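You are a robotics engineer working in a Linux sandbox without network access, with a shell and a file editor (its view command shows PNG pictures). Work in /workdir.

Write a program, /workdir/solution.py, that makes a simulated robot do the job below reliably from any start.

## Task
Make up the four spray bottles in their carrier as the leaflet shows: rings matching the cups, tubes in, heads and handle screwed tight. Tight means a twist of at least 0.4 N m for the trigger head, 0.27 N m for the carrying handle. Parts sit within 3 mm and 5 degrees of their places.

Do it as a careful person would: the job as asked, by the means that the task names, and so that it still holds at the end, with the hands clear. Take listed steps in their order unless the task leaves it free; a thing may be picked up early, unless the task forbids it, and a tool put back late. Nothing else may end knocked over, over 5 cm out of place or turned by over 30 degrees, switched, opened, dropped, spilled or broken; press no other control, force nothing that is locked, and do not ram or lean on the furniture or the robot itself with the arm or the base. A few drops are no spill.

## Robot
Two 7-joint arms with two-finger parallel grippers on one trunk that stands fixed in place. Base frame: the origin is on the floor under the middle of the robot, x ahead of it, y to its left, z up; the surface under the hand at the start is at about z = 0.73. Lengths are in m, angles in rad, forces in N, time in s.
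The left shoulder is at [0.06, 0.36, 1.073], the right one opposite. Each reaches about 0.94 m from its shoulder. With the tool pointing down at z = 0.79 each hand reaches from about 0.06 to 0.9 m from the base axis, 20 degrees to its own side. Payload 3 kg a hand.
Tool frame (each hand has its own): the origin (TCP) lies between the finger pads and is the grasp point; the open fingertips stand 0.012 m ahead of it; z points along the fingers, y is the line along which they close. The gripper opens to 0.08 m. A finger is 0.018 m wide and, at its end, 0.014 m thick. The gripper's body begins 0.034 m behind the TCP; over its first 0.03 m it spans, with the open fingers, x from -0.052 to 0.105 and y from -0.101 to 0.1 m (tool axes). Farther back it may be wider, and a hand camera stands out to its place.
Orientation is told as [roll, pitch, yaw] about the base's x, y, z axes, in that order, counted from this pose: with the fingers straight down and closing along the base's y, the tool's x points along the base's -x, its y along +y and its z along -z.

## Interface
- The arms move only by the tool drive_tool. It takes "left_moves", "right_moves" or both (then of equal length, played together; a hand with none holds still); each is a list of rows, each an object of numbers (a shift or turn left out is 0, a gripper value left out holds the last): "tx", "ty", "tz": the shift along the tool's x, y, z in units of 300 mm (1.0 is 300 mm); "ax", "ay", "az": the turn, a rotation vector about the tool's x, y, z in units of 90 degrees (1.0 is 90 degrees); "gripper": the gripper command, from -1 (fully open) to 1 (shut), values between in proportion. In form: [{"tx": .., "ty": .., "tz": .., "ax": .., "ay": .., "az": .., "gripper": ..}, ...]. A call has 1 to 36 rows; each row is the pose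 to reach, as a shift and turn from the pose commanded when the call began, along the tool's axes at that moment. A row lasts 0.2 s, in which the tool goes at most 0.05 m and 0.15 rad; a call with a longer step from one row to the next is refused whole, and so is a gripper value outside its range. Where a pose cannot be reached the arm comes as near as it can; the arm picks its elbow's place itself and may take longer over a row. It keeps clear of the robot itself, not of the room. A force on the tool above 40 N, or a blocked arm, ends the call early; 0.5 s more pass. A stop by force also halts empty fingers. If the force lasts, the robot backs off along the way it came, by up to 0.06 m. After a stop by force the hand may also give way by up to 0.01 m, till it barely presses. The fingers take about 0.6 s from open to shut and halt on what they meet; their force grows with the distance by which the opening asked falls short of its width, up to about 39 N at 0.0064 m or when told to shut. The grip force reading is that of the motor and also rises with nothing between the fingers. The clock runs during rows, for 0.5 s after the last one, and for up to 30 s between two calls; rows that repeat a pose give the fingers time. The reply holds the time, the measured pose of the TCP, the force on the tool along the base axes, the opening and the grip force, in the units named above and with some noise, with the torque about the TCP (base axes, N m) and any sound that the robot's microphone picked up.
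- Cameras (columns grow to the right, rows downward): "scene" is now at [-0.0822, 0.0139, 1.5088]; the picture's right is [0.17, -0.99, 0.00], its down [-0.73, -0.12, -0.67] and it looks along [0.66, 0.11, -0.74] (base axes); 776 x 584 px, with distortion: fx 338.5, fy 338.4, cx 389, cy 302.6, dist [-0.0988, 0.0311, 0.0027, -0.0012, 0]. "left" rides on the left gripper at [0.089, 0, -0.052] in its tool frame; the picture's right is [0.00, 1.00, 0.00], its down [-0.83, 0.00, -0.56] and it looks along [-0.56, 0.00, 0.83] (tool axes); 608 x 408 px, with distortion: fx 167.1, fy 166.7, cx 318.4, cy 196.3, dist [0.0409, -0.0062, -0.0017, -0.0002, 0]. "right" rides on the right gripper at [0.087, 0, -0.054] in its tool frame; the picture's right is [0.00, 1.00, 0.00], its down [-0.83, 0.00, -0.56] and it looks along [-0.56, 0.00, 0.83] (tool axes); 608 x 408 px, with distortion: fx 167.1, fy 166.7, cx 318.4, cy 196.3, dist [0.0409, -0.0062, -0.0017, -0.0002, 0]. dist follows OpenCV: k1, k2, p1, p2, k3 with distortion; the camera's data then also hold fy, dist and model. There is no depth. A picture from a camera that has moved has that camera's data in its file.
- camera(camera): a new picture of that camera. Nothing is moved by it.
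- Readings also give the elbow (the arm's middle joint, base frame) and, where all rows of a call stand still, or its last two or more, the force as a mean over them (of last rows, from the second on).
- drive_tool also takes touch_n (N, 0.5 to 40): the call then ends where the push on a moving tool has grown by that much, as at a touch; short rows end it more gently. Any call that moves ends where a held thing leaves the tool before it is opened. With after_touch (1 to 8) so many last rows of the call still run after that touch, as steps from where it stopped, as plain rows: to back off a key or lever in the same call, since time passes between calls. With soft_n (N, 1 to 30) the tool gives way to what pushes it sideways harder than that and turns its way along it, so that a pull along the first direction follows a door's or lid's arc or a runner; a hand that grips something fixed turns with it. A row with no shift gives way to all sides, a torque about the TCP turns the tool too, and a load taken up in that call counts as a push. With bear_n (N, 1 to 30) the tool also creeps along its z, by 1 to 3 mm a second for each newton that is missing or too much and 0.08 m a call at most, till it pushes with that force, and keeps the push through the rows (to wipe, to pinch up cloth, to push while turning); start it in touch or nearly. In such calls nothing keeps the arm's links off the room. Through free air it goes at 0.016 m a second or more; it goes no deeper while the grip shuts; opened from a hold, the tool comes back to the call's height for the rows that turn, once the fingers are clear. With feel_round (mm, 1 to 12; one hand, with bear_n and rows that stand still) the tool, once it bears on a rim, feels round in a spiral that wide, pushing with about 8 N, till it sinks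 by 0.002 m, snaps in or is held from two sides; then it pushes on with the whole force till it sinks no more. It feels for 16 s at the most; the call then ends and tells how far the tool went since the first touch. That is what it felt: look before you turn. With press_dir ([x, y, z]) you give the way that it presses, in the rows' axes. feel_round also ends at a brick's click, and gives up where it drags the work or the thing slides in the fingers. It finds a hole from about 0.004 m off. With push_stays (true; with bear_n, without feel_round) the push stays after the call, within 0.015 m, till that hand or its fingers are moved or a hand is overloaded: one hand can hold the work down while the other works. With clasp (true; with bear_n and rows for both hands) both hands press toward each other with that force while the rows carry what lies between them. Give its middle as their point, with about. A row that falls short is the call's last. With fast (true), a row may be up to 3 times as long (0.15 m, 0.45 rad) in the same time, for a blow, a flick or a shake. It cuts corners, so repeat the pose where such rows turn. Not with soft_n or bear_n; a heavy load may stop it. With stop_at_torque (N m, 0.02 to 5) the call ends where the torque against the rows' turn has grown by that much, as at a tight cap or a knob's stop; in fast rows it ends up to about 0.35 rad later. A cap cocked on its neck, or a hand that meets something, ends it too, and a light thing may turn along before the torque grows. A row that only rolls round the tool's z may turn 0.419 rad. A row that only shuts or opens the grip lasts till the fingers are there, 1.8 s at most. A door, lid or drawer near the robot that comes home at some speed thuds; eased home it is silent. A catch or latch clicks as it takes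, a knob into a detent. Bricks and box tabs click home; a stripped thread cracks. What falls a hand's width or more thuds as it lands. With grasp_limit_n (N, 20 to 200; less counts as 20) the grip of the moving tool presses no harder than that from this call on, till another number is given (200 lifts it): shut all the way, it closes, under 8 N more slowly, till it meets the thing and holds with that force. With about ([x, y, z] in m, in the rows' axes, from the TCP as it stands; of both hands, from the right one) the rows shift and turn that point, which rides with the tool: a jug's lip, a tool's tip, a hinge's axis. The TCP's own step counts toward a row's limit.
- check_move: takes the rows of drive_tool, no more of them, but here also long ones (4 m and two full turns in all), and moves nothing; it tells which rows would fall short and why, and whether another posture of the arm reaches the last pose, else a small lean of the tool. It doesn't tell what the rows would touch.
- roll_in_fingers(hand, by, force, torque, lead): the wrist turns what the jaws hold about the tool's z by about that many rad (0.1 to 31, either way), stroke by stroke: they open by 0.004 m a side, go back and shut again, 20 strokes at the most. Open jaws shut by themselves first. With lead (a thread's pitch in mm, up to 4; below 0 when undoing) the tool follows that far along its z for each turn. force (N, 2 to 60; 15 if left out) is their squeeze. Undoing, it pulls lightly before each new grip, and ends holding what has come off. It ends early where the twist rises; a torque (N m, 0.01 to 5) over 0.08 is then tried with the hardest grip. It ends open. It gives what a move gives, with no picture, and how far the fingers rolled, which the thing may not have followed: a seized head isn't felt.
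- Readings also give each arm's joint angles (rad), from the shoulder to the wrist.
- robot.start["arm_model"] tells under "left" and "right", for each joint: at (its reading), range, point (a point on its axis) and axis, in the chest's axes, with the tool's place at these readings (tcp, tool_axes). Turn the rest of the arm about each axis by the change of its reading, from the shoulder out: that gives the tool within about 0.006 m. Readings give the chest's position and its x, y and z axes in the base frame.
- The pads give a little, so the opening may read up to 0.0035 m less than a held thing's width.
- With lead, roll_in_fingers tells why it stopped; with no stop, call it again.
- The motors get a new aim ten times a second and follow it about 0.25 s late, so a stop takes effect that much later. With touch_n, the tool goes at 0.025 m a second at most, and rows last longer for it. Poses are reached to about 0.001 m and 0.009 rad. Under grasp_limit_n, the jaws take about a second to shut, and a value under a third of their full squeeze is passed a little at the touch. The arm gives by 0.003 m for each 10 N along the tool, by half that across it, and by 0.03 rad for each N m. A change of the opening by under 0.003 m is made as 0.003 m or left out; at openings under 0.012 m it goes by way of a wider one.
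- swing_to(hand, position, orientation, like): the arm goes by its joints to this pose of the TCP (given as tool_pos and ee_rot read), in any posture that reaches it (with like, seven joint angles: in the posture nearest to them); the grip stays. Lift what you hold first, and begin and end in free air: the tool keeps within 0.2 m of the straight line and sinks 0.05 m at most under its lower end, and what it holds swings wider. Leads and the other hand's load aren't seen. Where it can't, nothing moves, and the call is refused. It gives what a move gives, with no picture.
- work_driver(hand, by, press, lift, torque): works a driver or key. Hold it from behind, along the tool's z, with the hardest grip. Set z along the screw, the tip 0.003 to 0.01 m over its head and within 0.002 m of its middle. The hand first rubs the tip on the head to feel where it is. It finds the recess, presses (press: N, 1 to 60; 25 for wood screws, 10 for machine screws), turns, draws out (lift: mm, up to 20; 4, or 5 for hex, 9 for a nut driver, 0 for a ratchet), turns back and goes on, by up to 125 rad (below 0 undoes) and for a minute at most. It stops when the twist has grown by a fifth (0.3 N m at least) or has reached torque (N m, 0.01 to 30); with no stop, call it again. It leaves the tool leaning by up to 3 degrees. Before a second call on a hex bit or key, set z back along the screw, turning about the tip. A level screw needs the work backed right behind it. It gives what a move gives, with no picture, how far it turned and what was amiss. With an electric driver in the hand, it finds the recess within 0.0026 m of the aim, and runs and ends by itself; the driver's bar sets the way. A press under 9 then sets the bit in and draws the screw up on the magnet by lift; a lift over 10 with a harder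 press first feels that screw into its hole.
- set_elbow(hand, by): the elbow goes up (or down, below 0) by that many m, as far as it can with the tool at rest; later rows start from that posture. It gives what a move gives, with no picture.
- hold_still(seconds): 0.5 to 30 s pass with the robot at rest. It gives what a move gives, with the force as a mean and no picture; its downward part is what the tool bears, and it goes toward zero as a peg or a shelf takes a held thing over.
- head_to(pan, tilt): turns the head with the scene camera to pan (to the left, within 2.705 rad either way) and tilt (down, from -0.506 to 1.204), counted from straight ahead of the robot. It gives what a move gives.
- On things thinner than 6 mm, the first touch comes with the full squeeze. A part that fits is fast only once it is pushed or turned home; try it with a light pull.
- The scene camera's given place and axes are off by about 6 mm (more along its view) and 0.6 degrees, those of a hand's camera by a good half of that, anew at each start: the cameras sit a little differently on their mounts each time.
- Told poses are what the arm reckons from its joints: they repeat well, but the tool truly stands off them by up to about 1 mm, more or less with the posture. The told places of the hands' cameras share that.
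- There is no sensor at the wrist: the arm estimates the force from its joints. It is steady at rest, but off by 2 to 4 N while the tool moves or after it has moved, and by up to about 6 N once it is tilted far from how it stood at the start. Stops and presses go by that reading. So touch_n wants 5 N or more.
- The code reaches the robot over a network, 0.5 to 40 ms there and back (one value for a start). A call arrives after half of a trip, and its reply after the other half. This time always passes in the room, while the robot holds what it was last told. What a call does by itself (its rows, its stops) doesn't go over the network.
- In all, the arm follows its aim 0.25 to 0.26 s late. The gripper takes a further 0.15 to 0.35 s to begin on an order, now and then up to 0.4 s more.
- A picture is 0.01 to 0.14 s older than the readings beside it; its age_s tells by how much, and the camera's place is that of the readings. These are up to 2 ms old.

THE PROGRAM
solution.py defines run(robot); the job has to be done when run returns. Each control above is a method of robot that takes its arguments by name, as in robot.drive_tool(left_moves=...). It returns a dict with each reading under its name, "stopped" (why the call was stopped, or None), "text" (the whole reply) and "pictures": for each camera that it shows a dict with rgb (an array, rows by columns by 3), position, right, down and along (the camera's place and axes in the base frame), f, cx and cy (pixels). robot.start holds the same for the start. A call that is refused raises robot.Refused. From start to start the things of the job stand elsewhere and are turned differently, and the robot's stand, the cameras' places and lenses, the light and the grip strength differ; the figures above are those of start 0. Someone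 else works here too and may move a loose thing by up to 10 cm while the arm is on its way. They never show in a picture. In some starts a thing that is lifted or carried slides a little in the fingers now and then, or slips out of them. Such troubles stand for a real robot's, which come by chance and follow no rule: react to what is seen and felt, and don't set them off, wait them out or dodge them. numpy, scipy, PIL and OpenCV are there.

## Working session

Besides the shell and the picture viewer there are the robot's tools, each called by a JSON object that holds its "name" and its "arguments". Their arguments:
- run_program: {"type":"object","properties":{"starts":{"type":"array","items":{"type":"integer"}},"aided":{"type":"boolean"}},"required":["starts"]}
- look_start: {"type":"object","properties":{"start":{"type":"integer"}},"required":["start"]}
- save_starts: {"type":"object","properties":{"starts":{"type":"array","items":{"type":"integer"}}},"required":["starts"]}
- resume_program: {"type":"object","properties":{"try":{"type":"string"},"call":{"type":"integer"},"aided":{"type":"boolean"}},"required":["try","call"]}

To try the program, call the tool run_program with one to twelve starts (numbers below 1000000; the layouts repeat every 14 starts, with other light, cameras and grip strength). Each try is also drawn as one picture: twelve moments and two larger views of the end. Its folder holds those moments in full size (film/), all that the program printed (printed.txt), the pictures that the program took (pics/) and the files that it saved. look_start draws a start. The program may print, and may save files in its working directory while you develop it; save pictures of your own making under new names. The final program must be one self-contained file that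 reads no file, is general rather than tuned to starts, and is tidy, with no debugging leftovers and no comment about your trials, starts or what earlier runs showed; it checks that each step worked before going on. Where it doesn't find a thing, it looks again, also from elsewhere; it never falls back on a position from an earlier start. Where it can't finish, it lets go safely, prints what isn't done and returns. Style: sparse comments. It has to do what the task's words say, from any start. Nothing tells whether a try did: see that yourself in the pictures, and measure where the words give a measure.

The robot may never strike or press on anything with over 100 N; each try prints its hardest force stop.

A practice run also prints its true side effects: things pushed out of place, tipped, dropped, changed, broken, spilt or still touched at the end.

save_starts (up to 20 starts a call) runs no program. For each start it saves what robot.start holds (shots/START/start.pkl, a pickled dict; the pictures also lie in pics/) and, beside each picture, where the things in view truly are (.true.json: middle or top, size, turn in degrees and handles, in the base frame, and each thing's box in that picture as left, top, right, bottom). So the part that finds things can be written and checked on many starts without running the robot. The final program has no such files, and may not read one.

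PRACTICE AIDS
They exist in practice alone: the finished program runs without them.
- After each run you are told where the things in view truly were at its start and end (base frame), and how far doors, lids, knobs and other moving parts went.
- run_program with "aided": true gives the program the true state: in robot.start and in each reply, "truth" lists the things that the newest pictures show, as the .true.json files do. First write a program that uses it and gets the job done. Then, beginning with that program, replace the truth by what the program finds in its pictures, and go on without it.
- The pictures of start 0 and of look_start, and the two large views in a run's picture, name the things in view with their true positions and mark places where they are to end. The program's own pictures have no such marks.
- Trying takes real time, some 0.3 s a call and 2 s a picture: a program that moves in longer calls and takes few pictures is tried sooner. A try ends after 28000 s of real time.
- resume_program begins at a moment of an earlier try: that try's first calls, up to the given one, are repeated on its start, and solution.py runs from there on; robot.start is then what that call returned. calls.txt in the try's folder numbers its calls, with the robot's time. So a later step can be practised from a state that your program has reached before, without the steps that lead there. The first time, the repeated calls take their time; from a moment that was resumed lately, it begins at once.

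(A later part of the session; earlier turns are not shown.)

View /workdir/start0/pics/000_scene.png

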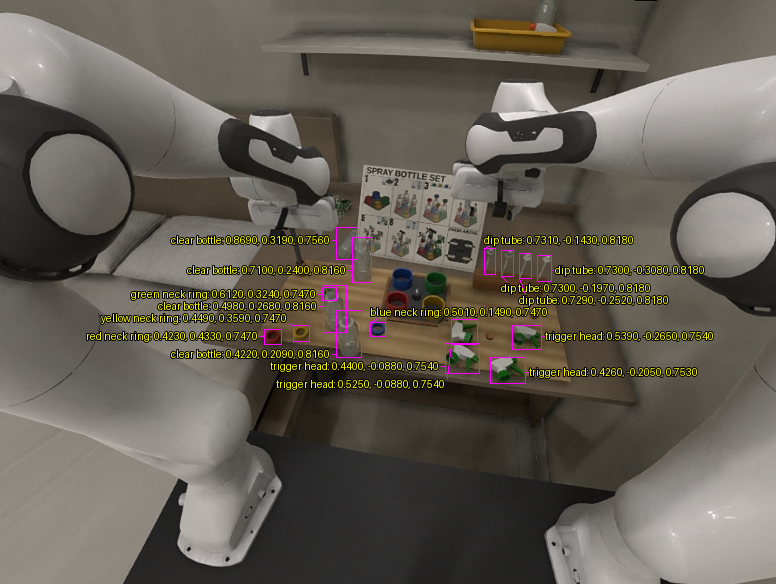

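```bash
cd /workdir; cat dev/e1.py | head -80; for r in 012 013 014 015 016 017; do echo "== $r"; head -c 2500 runs/${r}_start1/printed.txt; done; ls runs/016_start1
```

```text
def run(robot):
    b=Bot(robot); L,R='left','right'
    def full(tag):
        l=b.last; print(tag,l['t'],l['left_tool_pos'],np.round(np.array(l['left_ee_rot'])/DEG,1),l['left_ft_force'],l['left_finger_gap'],[x for x in l['text'].split('\n') if not x.startswith(('t:','left_','right_','chest','head pan','left joints','right joints','stops so'))])
    b.move(R,[.6,-.3,1.0]); full('start')
    b.do('hold_still',seconds=1); full('still')
    b.rel(L,w=[0,0,np.pi],tool=True,astep=.4,bear_n=8,stop_at_torque=.45); full('turn')
    b.do('hold_still',seconds=1); full('still')
    b.grip(L,.05); full('open')
    b.do('hold_still',seconds=1); full('still')
    b.rel(L,[0,0,.032]); full('lift')
    b.do('hold_still',seconds=1); full('still')
    b.rel(L,[0,0,.032]); full('lift')
    b.do('hold_still',seconds=1); full('still')
    b.rel(L,w=[0,0,-np.pi],tool=True,astep=.4); full('back')
    b.do('hold_still',seconds=1); full('still')
    b.rel(L,[0,0,-.032]); full('sink')
    b.do('hold_still',seconds=1); full('still')
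    b.rel(L,[0,0,.2],step=.05); full('lift')
    b.do('hold_still',seconds=1); full('still')
    b.rel(L,[0,.3,0],step=.05); full('side')
    b.do('hold_still',seconds=1); full('still')
    print(b.last.keys())
    print(robot.check_move(left_moves=[dict(tx=.3),dict(tx=.3,az=3.0),dict(tx=-2.0)]))
== 012
== 013
start r [0.5898 0.0052 0.9322] [  1.2  -0.7 -88.1] F [-0.6, 0.6, 29.7] T [-0.17, 0.33, 0.17] gap 0.0177 32.7
eased r [0.5891 0.0042 0.9321] [  1.3  -0.4 -88.4] F [1.8, 1.2, 14.0] T [0.13, 0.14, 0.09] gap 0.0177 33.2
eased r [0.5891 0.0038 0.9321] [  1.2  -0.4 -88.5] F [1.8, 1.1, 12.4] T [0.15, 0.16, 0.05] gap 0.0177 32.7
a [('clear', [0.59, 0.003, 0.822], 38.0, 1), ('trigg', [0.589, 0.018, 0.915], -88.0, 1)]
back r [0.5896 0.0027 0.9321] [ 1.  -0.7 89.3] F [1.1, -1.1, 12.8] T [0.13, -0.01, 0.07] gap 0.0177 32.6
b [('clear', [0.59, 0.004, 0.822], -145.0, 0), ('trigg', [0.59, -0.011, 0.915], 89.0, 0)]
[-0.113, -0.487, 0.344, 2.457, 0.175, 1.155, 0.12]
<frozen runpy>:88: UserWarning: Gimbal lock detected. Setting third angle to zero since it is not possible to uniquely determine all angles.
swung l [0.4998 0.15   1.0501] [ 30.6  90.  150.3] F [3.1, 0.0, -0.9] T [-0.04, 0.19, -0.51] gap 0.0603 0.1
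[0.187, -0.19, -0.019, 2.733, 2.164, 1.199, 0.487] 196.8
[0.284, 0.595, 0.028, 2.356, 2.393, 1.417, 0.117]
at l [0.5858 0.0039 0.8398] [-37.1  89.9  82.6] F [2.4, -0.1, -0.7] T [-0.08, 0.25, -0.49] gap 0.0752 0.0
[0.337, 0.668, 0.082, 2.178, 2.461, 1.304, 0.143]
gripped l [0.5875 0.0054 0.8407] [-26.6  89.9  93.4] F [3.4, 1.7, 1.1] T [-0.1, 0.44, -0.43] gap 0.0529 32.7
 r [0.589  0.0027 0.9321] [ 1.1 -0.6 89.5] F [-0.7, -1.6, 12.4] T [0.01, -0.15, 0.09] gap 0.0177 33.0
c [('clear', [0.588, 0.004, 0.822], -145.0, 0), ('trigg', [0.589, -0.011, 0.915], 89.0, 0)]
0 yaw 87.9 TR [-0.14, 0.1, 0.29] TL [-0.08, 0.31, -0.68] F [0.8, -1.9, 12.5] 0.0177 0.932 []
1 yaw 86.2 TR [0.12, 0.07, 0.43] TL [-0.1, 0.4, -0.73] F [-1.4, -2.5, 12.3] 0.0177 0.9321 []
2 yaw 84.2 TR [-0.02, -0.1, 0.39] TL [-0.08, 0.32, -0.9] F [0.2, -3.0, 11.8] 0.0177 0.9319 []
    [('clear', [0.588, 0.004, 0.822], -146.0, 0), ('trigg', [0.587, -0.011, 0.915], 85.0, 0)]
3 yaw 82.5 TR [-0.18, -0.12, 0.54] TL [-0.19, 0.48, -1.0] F [-1.7, -4.0, 12.2] 0.0177 0.932 []
4 yaw 80.5 TR [0.13, -0.2, 0.8] TL [-0.22, 0.38, -1.23] F [-3.4, -3.3, 11.4] 0.0177 0.932 []
5 yaw 78.7 TR [0.03, -0.29, 0.67] TL [-0.22, 0.37, -1.27] F [-2.0, -3.1, 11.6] 0.0177 0.932 []
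    [('clear', [0.588, 0.004, 0.822], -146.0, 1), ('trigg', [0.586, -0.011, 0.915], 80.0, 1)]
6 yaw 76.9 TR [0.0, -0.07, 0.75] TL [-0.14, 0.42, -1.28] F [-2.3, -2.0, 11.5] 0.0177 0.932 []
7 yaw 74.8 TR [0.09, -0.08, 0.58] TL [-0.16, 0.39, -1.15] F [-2.2, -2.1, 11.6] 0.0177 0.9322 []
8 yaw 72.8 TR [0.28, -0.18, 0.72] TL [-0.09, 0.38, -1.36] F [-1.3, -3.6, 11.1] 0.0177 == 014
 l [0.6902 0.4403 0.9676] [0.2 0.1 0.1] F [1.7, -0.4, 0.2] T [-0.05, 0.26, -0.09] gap 0.08 0.1
grip l [0.6902 0.4403 0.9674] [0.2 0.1 0.1] F [1.7, -0.4, 0.1] T [-0.05, 0.27, -0.09] gap 0.0207 33.0
 l [0.6895 0.4407 1.0679] [0.2 0.1 0.2] F [1.2, 0.7, -3.5] T [-0.15, 0.13, 0.05] gap 0.0207 32.6
 l [0.5994 0.1997 1.2004] [ 0.   0.1 -0.1] F [1.5, -0.3, -2.7] T [-0.04, 0.25, -0.02] gap 0.0207 33.1
 l [0.5503 0.0504 1.0795] [-0.1 -0.1 89.7] F [0.4, -1.4, -2.7] T [0.1, 0.18, 0.0] gap 0.0207 32.7
move left err [0.0003 0.0001 0.0004] 0.829 stopped in row 7 (left hand): the held thing left the tool; the commanded pose is now the measured one
[]
== 015
grip l [0.6892 0.4414 0.9513] [0.  0.2 0. ] F [-0.2, -1.4, -1.1] T [0.07, -0.03, 0.12] gap 0.0209 33.3
 l [0.6387 0.0559 1.0103] [-0.1  0.  89.8] F [-0.7, -0.8, -1.8] T [0.09, 0.02, 0.04] gap 0.0209 33.3
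touch l [0.639  0.0548 0.9867] [-0.1  0.1 90.3] F [2.1, -1.3, -0.8] T [0.0, 0.31, 0.09] gap 0.0209 32.7 stopped in row 1 (left hand): the force on the tool changed by as much as was asked; the commanded pose now lies on the row's line, as far along as th
bear l [0.6394 0.0547 0.9865] [ 0.   0.1 90.3] F [2.3, -0.7, 9.0] T [0.17, 0.58, 0.05] gap 0.0209 32.9
0 l [0.6393 0.0548 0.9865] [ 0.   0.1 81.2] F [2.1, -1.1, 7.9] T [0.3, 0.39, -0.05] gap 0.0209 33.2 left hand out of reach, approached as far as the arm can: row 1 (row 1: the arm would meet the robot's body; short by 0.0 m and 0.105 rad)
0 l [0.6393 0.0547 0.9865] [ 0.   0.1 81.2] F [2.0, -1.1, 7.9] T [0.29, 0.37, -0.02] gap 0.0209 33.1 left hand out of reach, approached as far as the arm can: row 1 (row 1: the arm would meet the robot's body; short by 0.0 m and 0.262 rad)
move left err [-0.0001  0.0004 -0.023 ] 0.0 None
1 l [0.6389 0.0554 0.9861] [ 0.2  0.1 81. ] F [0.9, 0.5, 4.8] T [0.05, 0.34, -0.09] gap 0.0209 33.0 left hand out of reach, approached as far as the arm can: row 1 (row 1: the arm would meet the robot's body; short by 0.0 m and 0.105 rad)
1 l [0.6389 0.0554 0.9861] [ 0.2  0.1 81. ] F [1.0, 0.6, 4.9] T [0.05, 0.29, -0.07] gap 0.0209 32.9 left hand out of reach, approached as far as the arm can: row 1 (row 1: the arm would meet the robot's body; short by 0.0 m and 0.262 rad)
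move left err [ 0.0001  0.0001 -0.0169] 0.0 None
2 l [0.6393 0.0556 0.9863] [ 0.1  0.  81. ] F [0.7, -1.2, 1.6] T [0.21, 0.06, -0.1] gap 0.0212 33.7 left hand out of reach, approached as far as the arm can: row 1 (row 1: the arm would meet the robot's body; short by 0.0 m and 0.105 rad)
2 l [0.6392 0.0554 0.9863] [ 0.   0.  80.9] F [0.8, -1.2, 1.4] T [0.24, 0.05, -0.09] gap 0.0212 33.3 left hand out of reach, approached as far as the arm can: row 1 (row 1: the arm would meet the robot's body; short by 0.0 m and 0.262 rad)
move left err [ 0.      0.0004 -0.0042] 0.004 None
3 l [0.6394 0.0558 0.9863] [ 0.3 -0.3 81. ] F [-0.4, 1.9, 5.4] T [0.05, 0.09, 0.1] gap 0.0212 33.1 left hand out of reach, approached as far as the arm can: row 1 (row 1: the arm would meet the robot's body; short by 0.0 m and 0.105 rad)
3 l [0.6394 0.0556 0.9863] [ 0.3 -0.4 81. ] F [-0.3, 2.3, 5.6] T [-0.01, 0.12, 0.13] gap 0.0212 32.7 left hand out == 016
 l [0.6394 0.0548 0.9865] [ 0.   0.1 90.3] F [2.3, -0.7, 9.0] T [0.17, 0.58, 0.05] gap 0.0209 32.1
0 l [0.6388 0.0555 0.9862] [0.  0.2 0.2] F [-2.0, 3.4, 7.5] T [-0.13, 0.16, 0.1] gap 0.0209 32.9
0 l [0.6396 0.0562 0.986 ] [ -0.1   0.2 -89.7] F [1.8, 2.4, 4.8] T [-0.05, 0.3, 0.14] gap 0.0209 32.7
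move left err [-0.0012 -0.001  -0.0043] 0.001 None
1 l [0.6392 0.0554 0.9854] [-0.2  0.   0.5] F [-1.3, 0.6, 5.4] T [0.12, 0.24, 0.07] gap 0.0209 32.8
1 l [0.6393 0.0556 0.9851] [  0.   -0.2 -89.8] F [0.8, 2.6, 8.4] T [-0.11, 0.09, 0.19] gap 0.0209 33.2
move left err [-0.0006 -0.0004 -0.0052] 0.001 None
2 l [0.6396 0.0549 0.9841] [-0.5 -0.1  0.4] F [-1.2, 0.7, 8.2] T [-0.19, 0.35, -0.03] gap 0.0212 32.6
2 l [0.6397 0.0555 0.9839] [  0.   -0.4 -89.8] F [2.7, 1.1, 6.2] T [-0.07, 0.65, -0.02] gap 0.0212 33.3
move left err [-0.0013  0.0005 -0.0053] 0.0 None
move left err [ 0.0023 -0.0008  0.026 ] 0.017 stopped in row 1 (left hand): the force on the tool passed its limit at 43 N (the readings are from after the stop); the commanded pose is now the measured one
3 l [0.6411 0.0543 1.0113] [-0.4 -1.  -0.5] F [-0.9, -1.3, 6.4] T [-0.22, 0.05, 0.05] gap 0.0 26.0
3 l [0.6389 0.0526 1.011 ] [  0.8  -0.3 -90.7] F [-2.0, -2.4, 8.8] T [0.22, 0.68, -0.05] gap 0.0 26.0
move left err [ 0.0024  0.0019 -0.0042] 0.007 None
4 l [0.6393 0.0559 1.0109] [0.1 0.1 0.2] F [-1.3, 0.6, 7.8] T [0.07, 0.17, 0.03] gap 0.0 23.2
4 l [0.6392 0.0559 1.0106] [  0.2  -0.2 -89.8] F [2.7, 3.7, 8.8] T [-0.07, 0.43, -0.02] gap 0.0 23.2
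5 l [0.638  0.0554 1.0102] [ 0.   0.1 -0.1] F [-5.1, 1.9, 8.1] T [0.11, 0.09, -0.06] gap 0.0 25.3
5 l [0.6402 0.0565 1.0102] [  0.3  -0.1 -90. ] F [0.7, 2.9, 5.5] T [0.06, -0.03, -0.11] gap 0.0 25.8
move left err [-0.0011 -0.0004 -0.006 ] 0.009 None
6 l [0.6389 0.0533 1.0097] [ 0.3 -0.3 -0.1] F [-1.6, -2.5, 6.5] T [0.04, 0.13, -0.04] gap 0.0 25.5
6 l [0.6386 0.0537 1.0104] [  0.3   0.2 -90.4] F [-6.1, 1.4, 11.8] T [0.16, -0.02, -0.12] gap 0.0 25.7
move left err [ 0.0005  0.0021 -0.0061] 0.011 None
7 l [0.64   0.0548 1.0094] [-0.2 -0.5 -0.5] F [0.6, -0.3, 7.5] T [0.15, 0.18, 0.13] gap 0.0 25.8
7 l [0.6388 0.0539 1.009 ] [  0.3   0.  -90.4] F [-1.7, -2.4, 8.3] T [0.12, 0.18, -0.01] gap 0.0 25.4
move left err [ 0.0001  0.0018 -0.0054] 0.009 None
8 l [0.639  0.0557 1.0088] [ 0.1  0.2 -0.1] F [-2.1, 2.3, 5.9] T [0.06, 0.27, -0.03] gap 0.0 25.7
8 l [0.6395 0.055  1.0087] [  0.   -0.3 -90. ] F [1.0, -1.4, 6.6] T [0.3, -0.15, 0.04] gap 0.0 24.9
move left err [-0.0003  0.0005 -0.0058== 017
start 30.3 [0.6394, 0.0548, 0.9865] [-0.1  0.1 90.3] [3.3, -0.5, 8.3] 0.0209 []
still 31.8 [0.6393, 0.0549, 0.9865] [-0.1  0.1 90.3] [3.1, -1.8, 8.6] 0.0209 []
turn 34.5 [0.6394, 0.0562, 0.986] [ -0.1   0.2 -89.8] [1.7, 1.9, 5.0] 0.0209 []
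still 36.1 [0.6394, 0.0561, 0.986] [ -0.1   0.2 -89.8] [1.8, 2.0, 4.9] 0.0209 []
open 37.6 [0.6395, 0.0562, 0.986] [ -0.1   0.2 -89.8] [1.3, -1.1, -2.7] 0.0499 []
still 39.1 [0.6395, 0.0562, 0.986] [ -0.1   0.2 -89.8] [1.1, -0.8, -2.8] 0.0499 []
lift 40.0 [0.638, 0.0552, 1.0138] [ -0.1   0.1 -89.8] [1.1, -2.0, -1.5] 0.0499 []
still 41.6 [0.638, 0.0552, 1.0133] [ -0.1   0.2 -89.8] [0.8, -1.7, -1.6] 0.0499 []
lift 42.3 [0.6383, 0.0559, 1.0451] [ -0.1   0.2 -89.8] [-0.1, -1.0, -2.8] 0.0499 []
still 43.9 [0.6381, 0.0556, 1.0453] [ -0.1   0.2 -89.8] [-0.6, -1.3, -2.3] 0.0499 []
back 46.0 [0.6384, 0.0558, 1.0456] [-0.1  0.1 90.4] [0.6, -0.2, -0.6] 0.0499 []
still 47.6 [0.6385, 0.0554, 1.0457] [-0.1  0.1 89.9] [0.4, -0.8, 0.1] 0.0499 []
sink 48.3 [0.638, 0.0553, 1.0135] [-0.2  0.1 89.9] [-0.6, -2.0, -0.3] 0.0499 []
still 49.8 [0.6381, 0.0555, 1.0134] [-0.1  0.1 89.9] [0.0, -1.8, -1.2] 0.0499 []
lift 51.5 [0.6386, 0.055, 1.2137] [-0.1  0.1 89.9] [0.5, 0.0, -2.3] 0.0499 []
still 53.0 [0.6384, 0.055, 1.2136] [-0.1  0.1 89.9] [0.1, -0.1, -1.7] 0.0499 []
side 55.0 [0.6376, 0.3558, 1.215] [-0.2  0.3 89.8] [1.2, -0.5, -2.9] 0.0499 []
still 56.5 [0.6377, 0.3554, 1.2145] [-0.1  0.1 89.9] [1.5, 0.4, -3.1] 0.0499 []
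dict_keys(['stopped', 'text', 't', 'left_tool_pos', 'left_ee_rot', 'left_ft_force', 'left_mean force', 'left_torque', 'left_finger_gap', 'left_grip_force', 'left_joint angles', 'left_elbow', 'right_tool_pos', 'right_ee_rot', 'right_ft_force', 'right_mean force', 'right_torque', 'right_finger_gap', 'right_grip_force', 'right_joint angles', 'right_elbow', 'chest position', 'chest axes', 'head pan, tilt', 'pictures'])
{'stopped': None, 'text': 'left hand would fall short: row 3 (row 3: the arm is stretched; short by 0.166 m and 1.134 rad; no clear posture reaches the last pose from here)', 'left hand would fall short': 'row 3 (row 3: the arm is stretched; short by 0.166 m and 1.134 rad; no clear posture reaches the last pose from here)', 'pictures': {}}
calls.txt
film
film.png
pics
printed.txt
shots.pkl
solution.py
```

```bash
cd /workdir; for r in 007 008 009 010 011; do echo "== $r"; sed -n '/^def run/,$p' runs/${r}_start1/solution.py | head -60; grep -v "^   truth" runs/${r}_start1/printed.txt | cut -c1-220 | head -30; done 2>&1 | head -260
```

```text
== 007
def run(robot):
    b=Bot(robot); L,R='left','right'
    red=vec(.5875,.1075,0); yel=vec(.5875,.0025,0)
    b.move(R,[0.5,-0.3,1.1],DOWN)
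    def bottle(src,dst):
        b.move(L,[*src,0.95],DOWN,grip=0.05,fine=True)
        b.move(L,[*src,0.88],fine=True); b.shot(L,'bottle pre')
        b.grip(L,0,grasp_limit_n=25); b.say(L,'gripped')
        b.move(L,[*src,1.06]); b.move(L,level(dst,1.06)); b.move(L,level(dst,.945),DOWN,fine=True); b.shot(L,'above cup'); b.say(L)
        b.rel(L,[0,0,-.07],touch_n=8,step=.01); b.say(L,'down')
    bottle((.562,.35),yel)
    for i in range(2):
        b.rel(L,w=[0,0,-.5]); b.say(L,'turn')
    b.rel(L,w=[0,0,1.0]); b.say(L,'turn back')
    b.grip(L,.05); b.move(L,level(yel,.98)); b.shot(L,'placed'); b.truth('bottle',level(yel,.82))
    # ring
    b.move(L,[.425,.107,.98]); b.move(L,[.425,.107,.80],grip=.07,fine=True); b.move(L,[.425,.107,.7545],fine=True); b.shot(L,'ring pre')
    b.grip(L,0); b.say(L,'ring'); b.move(L,[.425,.107,.98]); b.move(L,level(yel,.98)); b.move(L,level(yel,.925),DOWN,fine=True); b.shot(L,'ring above')
    b.rel(L,[0,0,-.06],touch_n=8,step=.01); b.say(L,'ring down'); b.truth('red',level(yel,.87))
    b.grip(L,.06); b.move(L,level(yel,.96)); b.shot(L,'ring placed'); b.truth('red',level(yel,.87))
    b.move(L,[.5,.3,1.1])
    # tube
    t=vec(.731,-.1425,0)
    b.move(R,level(t,.96),DOWN,grip=.03,fine=True); b.move(R,level(t,.8945),fine=True); b.shot(R,'tube pre')
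    b.grip(R,0,grasp_limit_n=25); b.say(R,'tube'); b.move(R,level(t,1.08)); b.move(R,level(yel,1.08)); b.move(R,level(yel,1.065),DOWN,fine=True); b.shot(R,'tube above'); b.truth('tube',level(yel,1))
    b.rel(R,[0,0,-.12],touch_n=8,step=.02); b.say(R,'tube down'); b.rel(R,[0,0,-.05],touch_n=8,step=.01); b.say(R,'tube down'); b.truth('tube',level(yel,.85))
    b.grip(R,.04); b.move(R,level(yel,.96)); b.shot(R,'tube placed'); b.truth('tube',level(yel,.85)); b.truth('bottle',level(yel,.82))
    b.move(R,[.5,-.2,1.05])
gripped l [0.562  0.3497 0.8802] [0. 0. 0.] F [-1.2, 0.0, -2.3] T [-0.04, -0.08, -0.04] gap 0.0235 22.6 
 l [0.5871 0.0017 0.9455] [0. 0. 0.] F [-0.5, 0.0, -0.6] T [-0.07, 0.11, -0.03] gap 0.0235 22.4 
down l [0.5872 0.0016 0.8864] [0. 0. 0.] F [1.0, -1.3, -2.2] T [0.29, 0.15, -0.01] gap 0.0235 22.4 stopped in row 8 (left hand): the force on the tool changed by as much as was asked; the commanded pose now lies on the r
turn l [0.5868 0.0013 0.8865] [  0.    0.1 -28.6] F [0.8, -0.6, -1.0] T [0.29, 0.15, -0.03] gap 0.0235 22.9 
turn l [0.5876 0.0028 0.8863] [  0.1   0.1 -56.9] F [0.4, 0.2, -0.7] T [0.09, 0.06, 0.01] gap 0.0235 22.8 
turn back l [0.5871 0.0022 0.8864] [ 0.1  0.1 -0.2] F [1.7, -0.8, -2.5] T [0.09, 0.03, 0.08] gap 0.0235 22.2 
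ring l [0.4246 0.1073 0.7546] [ 0.1 -0.4 -0.2] F [2.4, 0.7, -0.8] T [-0.15, 0.27, 0.11] gap 0.0405 22.4 
ring down l [0.5873 0.0023 0.8815] [-0.3 -0.1 -0.2] F [-0.5, -1.7, -1.0] T [0.31, 0.01, 0.11] gap 0.0403 22.7 stopped in row 6 (left hand): the force on the tool changed by as much as was asked; the commanded pose now li
tube r [ 0.7312 -0.1427  0.8948] [ 0.4 -0.2  0. ] F [1.3, 0.1, 0.4] T [0.0, 0.01, 0.04] gap 0.0099 23.4 
tube down r [0.5869 0.0016 0.9448] [0.1 0.3 0. ] F [0.8, -0.3, 1.2] T [-0.1, 0.09, 0.11] gap 0.0101 23.7 
tube down r [0.5871 0.0029 0.9128] [0.1 0.2 0. ] F [0.3, -0.1, 2.6] T [-0.07, -0.03, -0.04] gap 0.0101 23.8 stopped in row 5 (right hand): the force on the tool changed by as much as was asked; the commanded pose now lie
== 008
def run(robot):
    b=Bot(robot); L,R='left','right'
    yel=vec(.5865,.003,0)
    H=Pose(*pickle.load(open('/workdir/dev/heads1.pkl','rb'))[0]).shifted([0.0005,-0.001,-0.001])
    g=Pose([0,0,.011],np.c_[Z,X,Y]); print(np.linalg.det(g.R))
    T=H*g
    b.move(L,[.45,.3,1.1])
    b.move(R,T.p-T.z*.2,T.R,grip=.042); b.move(R,T.p-T.z*.05,T.R,fine=True); b.shot(R,'pre'); b.move(R,T.p,T.R,fine=True); b.shot(R,'at')
    b.grip(R,0,grasp_limit_n=200); b.say(R,'gripped'); b.shot(R,'gripped'); b.move(R,T.p+[0,0,.2]); b.shot(R,'lifted'); b.truth('head',T.p+[0,0,.2])
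    H2=Pose(level(yel,.925),Rz(-30)); T2=H2*g
    row=dict(zip(('tx','ty','tz','ax','ay','az'),[float(v) for v in np.r_[b.pose(R).R.T@(T2.p+[0,0,.05]-b.pose(R).p)/.3,rotvec(b.pose(R).R.T@T2.R)/(np.pi/2)]]))
    print(robot.check_move(right_moves=[row]))
    b.move(R,T2.p+[0,0,.08],T2.R); b.move(R,T2.p,T2.R,fine=True); b.say(R,'above'); print(b.last['right_joint angles']); b.shot(R,'above'); b.truth('head',T2.p)
    b.rel(R,[0,0,-.045],touch_n=6,step=.01); b.say(R,'down'); b.shot(R,'down'); b.truth('head',T2.p)
    b.move(L,[.5,.17,.99],Rz(-55)@Ry(-15)@DOWN); b.shot(L,'other')
    b.move(L,[.45,.12,.95],Rz(-45)@Ry(-35)@DOWN); b.shot(L,'other')
    b.grip(R,.042); b.shot(L,'released'); b.truth('head',T2.p)
    b.rel(R,-T2.z*.06); b.shot(L,'released'); b.truth('head',T2.p)
    b.move(L,[.45,.3,1.1],DOWN)
    b.rel(R,[0,0,.12]); b.move(R,level(yel,1.05),DOWN); b.shot(R,'top');b.truth('head',T2.p)
1.0
move right err [-0.0026 -0.0011  0.0323] 0.01 stopped in row 4 (right hand): the force on the tool passed its limit at 40 N (the readings are from after the stop); the commanded pose is now the measured one
gripped r [ 0.6344 -0.1104  0.7575] [ 0.7 -8.8 10.9] F [3.4, -10.3, 6.0] T [0.94, 0.43, 0.24] gap 0.0306 32.7 stops so far: 1, the hardest at 40 N
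move right err [-0.0033  0.0096 -0.0015] 0.028 None
{'stopped': None, 'text': 'every row is in reach', 'every row is in reach': '', 'truth': [{'name': 'clear bottle', 'centre': [0.44, 0.414, 0.816], 'size': [0.054, 0.054, 0.15], 'yaw': 85.0, 'tilt': 0, 'foot_top_z': [0.74
above r [0.5871 0.0022 0.9365] [ -33.5   89.8 -153.3] F [0.2, 1.9, 4.7] T [-0.77, 0.19, 0.02] gap 0.0306 32.6 stops so far: 1, the hardest at 40 N
[0.037, 0.457, 0.414, 2.244, 2.419, 1.087, 0.168]
down r [0.587  0.0023 0.9014] [ -23.8   89.7 -143.6] F [-0.7, 1.3, 6.8] T [-0.9, 0.14, 0.14] gap 0.0306 32.7 stops so far: 1, the hardest at 40 N stopped in row 5 (right hand): the force on the tool changed by as much as
== 009
def run(robot):
    b=Bot(robot); L,R='left','right'
    yel=vec(.587,.002,0)
    def tr():
        t=b.last['truth']
        print('     ',[(x['name'][:7],x['centre'],x['yaw'],x['tilt']) for x in t if norm(np.array(x['centre'][:2])-yel[:2])<.04 and 'ring' not in x['name']])
    b.move(R,None,Rz(75)@DOWN,grip=.04); b.move(R,level(yel,.98),Rz(149)@DOWN,fine=True); b.move(R,level(yel,.939),fine=True)
    b.grip(R,0); b.say(R,'grip'); tr()
    for bear in (4,4,10,10):
        b.rel(R,w=[0,0,60*DEG],tool=True,bear_n=bear,astep=.2); b.say(R,f'bear {bear}'); tr()
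    b.grip(R,.04); tr(); b.rel(R,[0,0,.04]); b.rel(R,w=[0,0,-np.pi],tool=True,astep=.4); b.move(R,level(yel,b.pose(R).p[2]-.04),fine=True); b.grip(R,0); b.say(R,'grip'); tr()
    for bear in (20,20,30):
        b.rel(R,w=[0,0,60*DEG],tool=True,bear_n=bear,astep=.2); b.say(R,f'bear {bear}'); tr()
grip r [0.5873 0.0017 0.939 ] [  0.2   0.1 149.2] F [1.7, 0.2, 1.8] T [-0.14, 0.1, 0.15] gap 0.0177 32.7 stops so far: 1, the hardest at 40 N
      [('dip tub', [0.587, 0.003, 0.836], -66.0, 0), ('clear b', [0.587, 0.003, 0.822], -91.0, 0), ('trigger', [0.6, -0.005, 0.921], 149.0, 0)]
bear 4 r [0.5876 0.0024 0.9389] [ 0.3  0.2 89.3] F [1.6, -0.4, 3.6] T [-0.06, 0.12, 0.02] gap 0.0177 33.1 stops so far: 1, the hardest at 40 N
      [('dip tub', [0.588, 0.003, 0.836], -126.0, 0), ('clear b', [0.588, 0.003, 0.822], -150.0, 0), ('trigger', [0.588, -0.012, 0.921], 90.0, 0)]
bear 4 r [0.5864 0.0021 0.939 ] [ 0.   0.3 29.1] F [2.3, -0.8, 5.0] T [-0.1, 0.05, 0.07] gap 0.0177 32.3 stops so far: 1, the hardest at 40 N
      [('dip tub', [0.588, 0.002, 0.836], -177.0, 0), ('clear b', [0.587, 0.002, 0.822], 158.0, 0), ('trigger', [0.574, -0.005, 0.921], 29.0, 0)]
bear 10 r [0.5872 0.003  0.9382] [  0.    0.1 -30.9] F [0.1, 0.6, 11.1] T [0.24, 0.0, 0.03] gap 0.0177 33.2 stops so far: 1, the hardest at 40 N
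      [('dip tub', [0.588, 0.002, 0.836], 180.0, 0), ('clear b', [0.588, 0.002, 0.822], 155.0, 0), ('trigger', [0.575, 0.01, 0.92], -31.0, 0)]
bear 10 r [0.588  0.0026 0.9379] [  0.1   0.1 -90.8] F [-0.4, 0.1, 11.5] T [0.1, -0.12, 0.0] gap 0.0177 33.2 stops so far: 1, the hardest at 40 N
      [('dip tub', [0.588, 0.002, 0.836], 179.0, 0), ('clear b', [0.588, 0.002, 0.822], 154.0, 0), ('trigger', [0.588, 0.017, 0.92], -91.0, 0)]
      [('dip tub', [0.588, 0.002, 0.836], 179.0, 0), ('clear b', [0.588, 0.002, 0.822], 154.0, 0), ('trigger', [0.588, 0.017, 0.92], -91.0, 0)]
grip r [0.5872 0.0022 0.9334] [ 0.1  0.4 89.7] F [1.7, -0.9, 0.7] T [0.06, 0.1, 0.02] gap 0.0175 33.1 stops so far: 1, the hardest at 40 N
      [('dip tub', [0.588, 0.002, 0.836], 179.0, 0), ('clear b', [0.588, 0.002, 0.822], 154.0, 0), ('trigger', [0.587, 0.017, 0.92], -91.0, 0)]
bear 20 r [0.5878 0.0024 0.9324] [-0.2  0.1 29.9] F [1.0, -1.7, 18.4] T [-0.02, 0.26, 0.11] gap 0.0175 32.7 stops so far: 1, the hardest at 40 N
      [('dip tub', [0.588, 0.002, 0.836], 176.0, 0), ('clear b', [0.588, 0.002, 0.822], 151.0, 0), ('trigger', [0.601, 0.01, 0.919], -150.0, 0)]
bear 20 r [0.5887 0.003  0.9319] [ -0.2  -0.1 -30.2] F [0.9, -1.8, 21.6] T [-0.3, 0.41, 0.13] gap 0.0175 33.1 stops so far: 1, the hardest at 40 N
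      [('dip tub', [0.589, 0.003, 0.836], 175.0, 0), ('clear b', [0.588, 0.003, 0.822], 151.0, 0), ('trigger', [0.602, -0.005, 0.919], 150.0, 0)]
bear 30 r [0.5889 0.0027 0.9314] [  0.3   0.  -90. ] F [-0.4, -3.1, 28.9] T [-0.2, 0.34, -0.07] gap 0.0175 33.0 stops so far: 1, the hardest at 40 N
      [('dip tub', [0.589, 0.003, 0.836], 175.0, 0), ('clear b', [0.589, 0.003, 0.822], 150.0, 0), ('trigger', [0.589, -0.013, 0.918], 90.0, 0)]
== 010
def run(robot):
    b=Bot(robot); L,R='left','right'
    yel=vec(.588,.0025,0)
    def tr():
        t=b.last['truth']
        print('     ',[(x['name'][:7],x['centre'][2],x['yaw']) for x in t if norm(np.array(x['centre'][:2])-yel[:2])<.04 and x['name'][0] in 'ct'])
    for k in range(3):
        b.grip(R,.04); b.rel(R,[0,0,.04]); b.rel(R,w=[0,0,-np.pi],tool=True,astep=.4); b.move(R,level(yel,.934),fine=True); b.grip(R,0); b.say(R,'grip'); tr()
        for i in range(4):
            b.rel(R,w=[0,0,45*DEG],tool=True,bear_n=30,astep=.15,push_stays=True); b.say(R,''); tr()
grip r [0.5879 0.0029 0.9342] [-0.1  0.3 90.4] F [1.7, -0.5, 2.4] T [0.02, 0.0, 0.0] gap 0.0 25.9
      [('clear b', 0.824, 162.0), ('trigger', 0.92, 174.0)]
 r [0.5907 0.0051 0.9333] [-0.2 -0.8 45.2] F [-1.4, -3.1, 29.8] T [0.26, -0.05, -0.04] gap 0.0 26.0
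      [('clear b', 0.824, 158.0), ('trigger', 0.919, 130.0)]
 r [0.5893 0.0062 0.9328] [ 0.1 -0.8  0.5] F [-3.2, 0.5, 29.6] T [-0.11, -0.09, 0.07] gap 0.0 25.9
      [('clear b', 0.824, 157.0), ('trigger', 0.919, 85.0)]
 r [0.5898 0.0066 0.9323] [  0.2  -0.6 -44.7] F [-2.0, 1.8, 29.9] T [-0.18, -0.08, -0.17] gap 0.0 26.1
      [('clear b', 0.824, 156.0), ('trigger', 0.919, 40.0)]
 r [0.5904 0.0067 0.9318] [  0.4  -0.1 -89.8] F [-0.2, 4.3, 30.1] T [-0.23, 0.19, -0.07] gap 0.0 25.4
      [('clear b', 0.823, 153.0), ('trigger', 0.919, -5.0)]
grip r [0.5882 0.0024 0.9336] [ 0.1  0.3 90.9] F [2.1, -0.8, 1.8] T [-0.14, -0.05, 0.16] gap 0.0 25.7
      [('clear b', 0.825, 153.0), ('trigger', 0.921, 166.0)]
 r [0.5901 0.0028 0.9192] [-0.1 -0.7 45.6] F [-2.5, -3.4, 27.0] T [0.07, 0.01, 0.06] gap 0.0 26.1
      [('clear b', 0.824, 154.0), ('trigger', 0.919, 154.0)]
 r [0.5875 0.0054 0.9188] [ 0.3 -0.6  0.9] F [-8.2, -3.1, 29.2] T [0.31, -0.1, -0.06] gap 0.0 25.4
      [('clear b', 0.824, 157.0), ('trigger', 0.919, 111.0)]
 r [0.5885 0.007  0.9184] [  0.5  -0.4 -44.1] F [-3.7, 3.6, 29.0] T [-0.1, 0.04, 0.08] gap 0.0 25.4
      [('clear b', 0.824, 160.0), ('trigger', 0.919, 67.0)]
 r [0.5908 0.0069 0.9174] [  1.1   0.2 -89.2] F [0.1, 5.2, 31.1] T [-0.21, -0.17, 0.09] gap 0.0 25.9
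      [('clear b', 0.824, 161.0), ('trigger', 0.919, 20.0)]
grip r [0.5888 0.0022 0.9348] [-0.1  0.4 91.4] F [2.1, -1.9, 2.7] T [-0.05, 0.0, -0.2] gap 0.0 25.9
      [('clear b', 0.825, 156.0), ('trigger', 0.922, 171.0)]
 r [0.591  0.0049 0.9336] [ 0.  -0.9 46.5] F [-0.2, -3.1, 30.7] T [0.3, 0.04, 0.19] gap 0.0 25.8
      [('clear b', 0.824, 155.0), ('trigger', 0.92, 129.0)]
 r [0.5893 0.0064 0.9326] [ 0.4 -0.8  1.4] F [-4.5, 0.0, 29.3] T [0.12, -0.03, 0.03] gap 0.0 26.1
      [('clear b', 0.824, 156.0), ('trigger', 0.92, 84.0)]
 r [0.5894 0.0066 0.9321] [  1.   -0.3 -43.4] F [-2.6, 2.1, 30.5] T [0.0, -0.12, -0.22] gap 0.0 25.9
      [('clear b', 0.824, 158.0), ('trigger', 0.92, 39.0)]
 r [0.5906 0.0068 0.9318] [  1.    0.2 -88.7] F [1.1, 1.8, 30.7] T [-0.06, -0.16, 0.02] gap 0.0 25.5
      [('clear b', 0.824, 157.0), ('trigger', 0.92, -5.0)]
== 011
def run(robot):
    b=Bot(robot); L,R='left','right'
    yel=vec(.588,.0025,0)
    def tr():
        t=b.last['truth']
        print('     ',[(x['name'][:7],x['centre'][2],x['yaw']) for x in t if norm(np.array(x['centre'][:2])-yel[:2])<.04 and x['name'][0] in 'ct'])
    for k in range(3):
        b.rel(R,[0,0,.008]); b.say(R,'eased')
        b.grip(R,.04); b.move(R,level(yel,.98),fine=True); b.rel(R,w=[0,0,-np.pi],tool=True,astep=.4); b.move(R,level(yel,.934),fine=True); b.grip(R,0); b.say(R,'grip'); tr()
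        for i in range(4):
            b.rel(R,w=[0,0,45*DEG],tool=True,bear_n=30,astep=.15); b.say(R,''); tr()
eased r [0.5886 0.0025 0.9316] [  0.4   0.  -90.1] F [1.6, -0.8, 13.5] T [0.13, -0.02, -0.02] gap 0.0175 33.3
grip r [0.588  0.0033 0.9331] [-0.5  0.3 89.8] F [1.3, -0.3, 1.4] T [-0.02, 0.13, -0.12] gap 0.0175 32.9
      [('clear b', 0.822, 150.0), ('trigger', 0.918, 90.0)]
 r [0.5892 0.0042 0.932 ] [-0.8 -0.3 44.9] F [-0.4, -2.6, 29.7] T [-0.21, 0.42, 0.06] gap 0.0177 33.2
      [('clear b', 0.822, 147.0), ('trigger', 0.918, 45.0)]
 r [0.5897 0.0041 0.9315] [-0.1 -0.9 -0.2] F [-1.0, -2.3, 28.8] T [-0.06, 0.26, 0.06] gap 0.0177 32.6
      [('clear b', 0.822, 146.0), ('trigger', 0.917, 0.0)]
 r [0.59   0.0039 0.9311] [  0.3  -1.  -45.2] F [-1.1, -3.5, 29.5] T [-0.18, 0.37, -0.03] gap 0.0177 33.2
      [('clear b', 0.822, 145.0), ('trigger', 0.917, -45.0)]
 r [0.5898 0.0035 0.9306] [  0.7  -0.5 -90. ] F [-3.0, -3.0, 30.1] T [-0.34, 0.39, -0.02] gap 0.0177 32.8
      [('clear b', 0.822, 145.0), ('trigger', 0.917, -90.0)]
eased r [0.5892 0.003  0.9307] [  0.9  -0.3 -89.9] F [0.3, -1.2, 16.4] T [0.02, 0.23, 0.0] gap 0.0177 32.7
grip r [0.5882 0.0025 0.9345] [-0.9  0.2 90.3] F [2.6, -0.6, 2.2] T [0.1, 0.21, -0.04] gap 0.0177 32.6
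      [('clear b', 0.822, 145.0), ('trigger', 0.917, -90.0)]
 r [0.5895 0.0033 0.9337] [-0.5 -0.4 45.1] F [-3.9, -2.9, 29.7] T [-0.09, 0.29, -0.09] gap 0.0177 33.1
      [('clear b', 0.822, 142.0), ('trigger', 0.916, -135.0)]
 r [0.5897 0.0038 0.9328] [ 0.  -1.2  0.4] F [-2.8, -2.7, 30.3] T [-0.22, 0.07, -0.09] gap 0.0177 33.1
      [('clear b', 0.822, 142.0), ('trigger', 0.916, -180.0)]
 r [0.59   0.0037 0.9323] [  0.7  -1.2 -44.5] F [-1.3, -2.5, 29.2] T [-0.08, 0.02, -0.18] gap 0.0177 32.9
      [('clear b', 0.822, 141.0), ('trigger', 0.915, 135.0)]
 r [0.5893 0.0035 0.932 ] [  1.1  -0.4 -89.6] F [-2.4, -0.2, 28.9] T [-0.43, 0.18, 0.07] gap 0.0177 32.7
      [('clear b', 0.822, 140.0), ('trigger', 0.915, 90.0)]
eased r [0.5888 0.003  0.9323] [  1.2  -0.2 -89.5] F [0.2, 1.1, 14.3] T [-0.17, 0.09, 0.12] gap 0.0177 32.5
grip r [0.588  0.0018 0.9338] [-0.8  0.3 91.3] F [0.6, 0.4, 2.6] T [-0.13, 0.05, -0.2] gap 0.0177 32.6
      [('clear b', 0.822, 140.0), ('trigger', 0.916, 90.0)]
 r [0.5889 0.0041 0.9326] [-1.  -0.5 46.4] F [-3.5, -3.5, 30.0] T [-0.12, 0.38, 0.0] gap 0.0177 33.2
      [('clear b', 0.822, 138.0), ('trigger', 0.915, 46.0)]
 r [0.5886 0.0049 0.9326] [-0.2 -1.4  1.8] F [-2.4, 0.3, 28.9] T [-0.16, 0.29, 0.14] gap 0.0177 32.6
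      [('clear b', 0.822, 127.0), ('trigger', 0.915, 2.0)]
 r [0.5889 0.0046 0.9325] [  0.4  -1.2 -43.3] F [-3.7, -0.5, 31.4] T [-0.23, 0.07, 0.23] gap 0.0177 33.2
```

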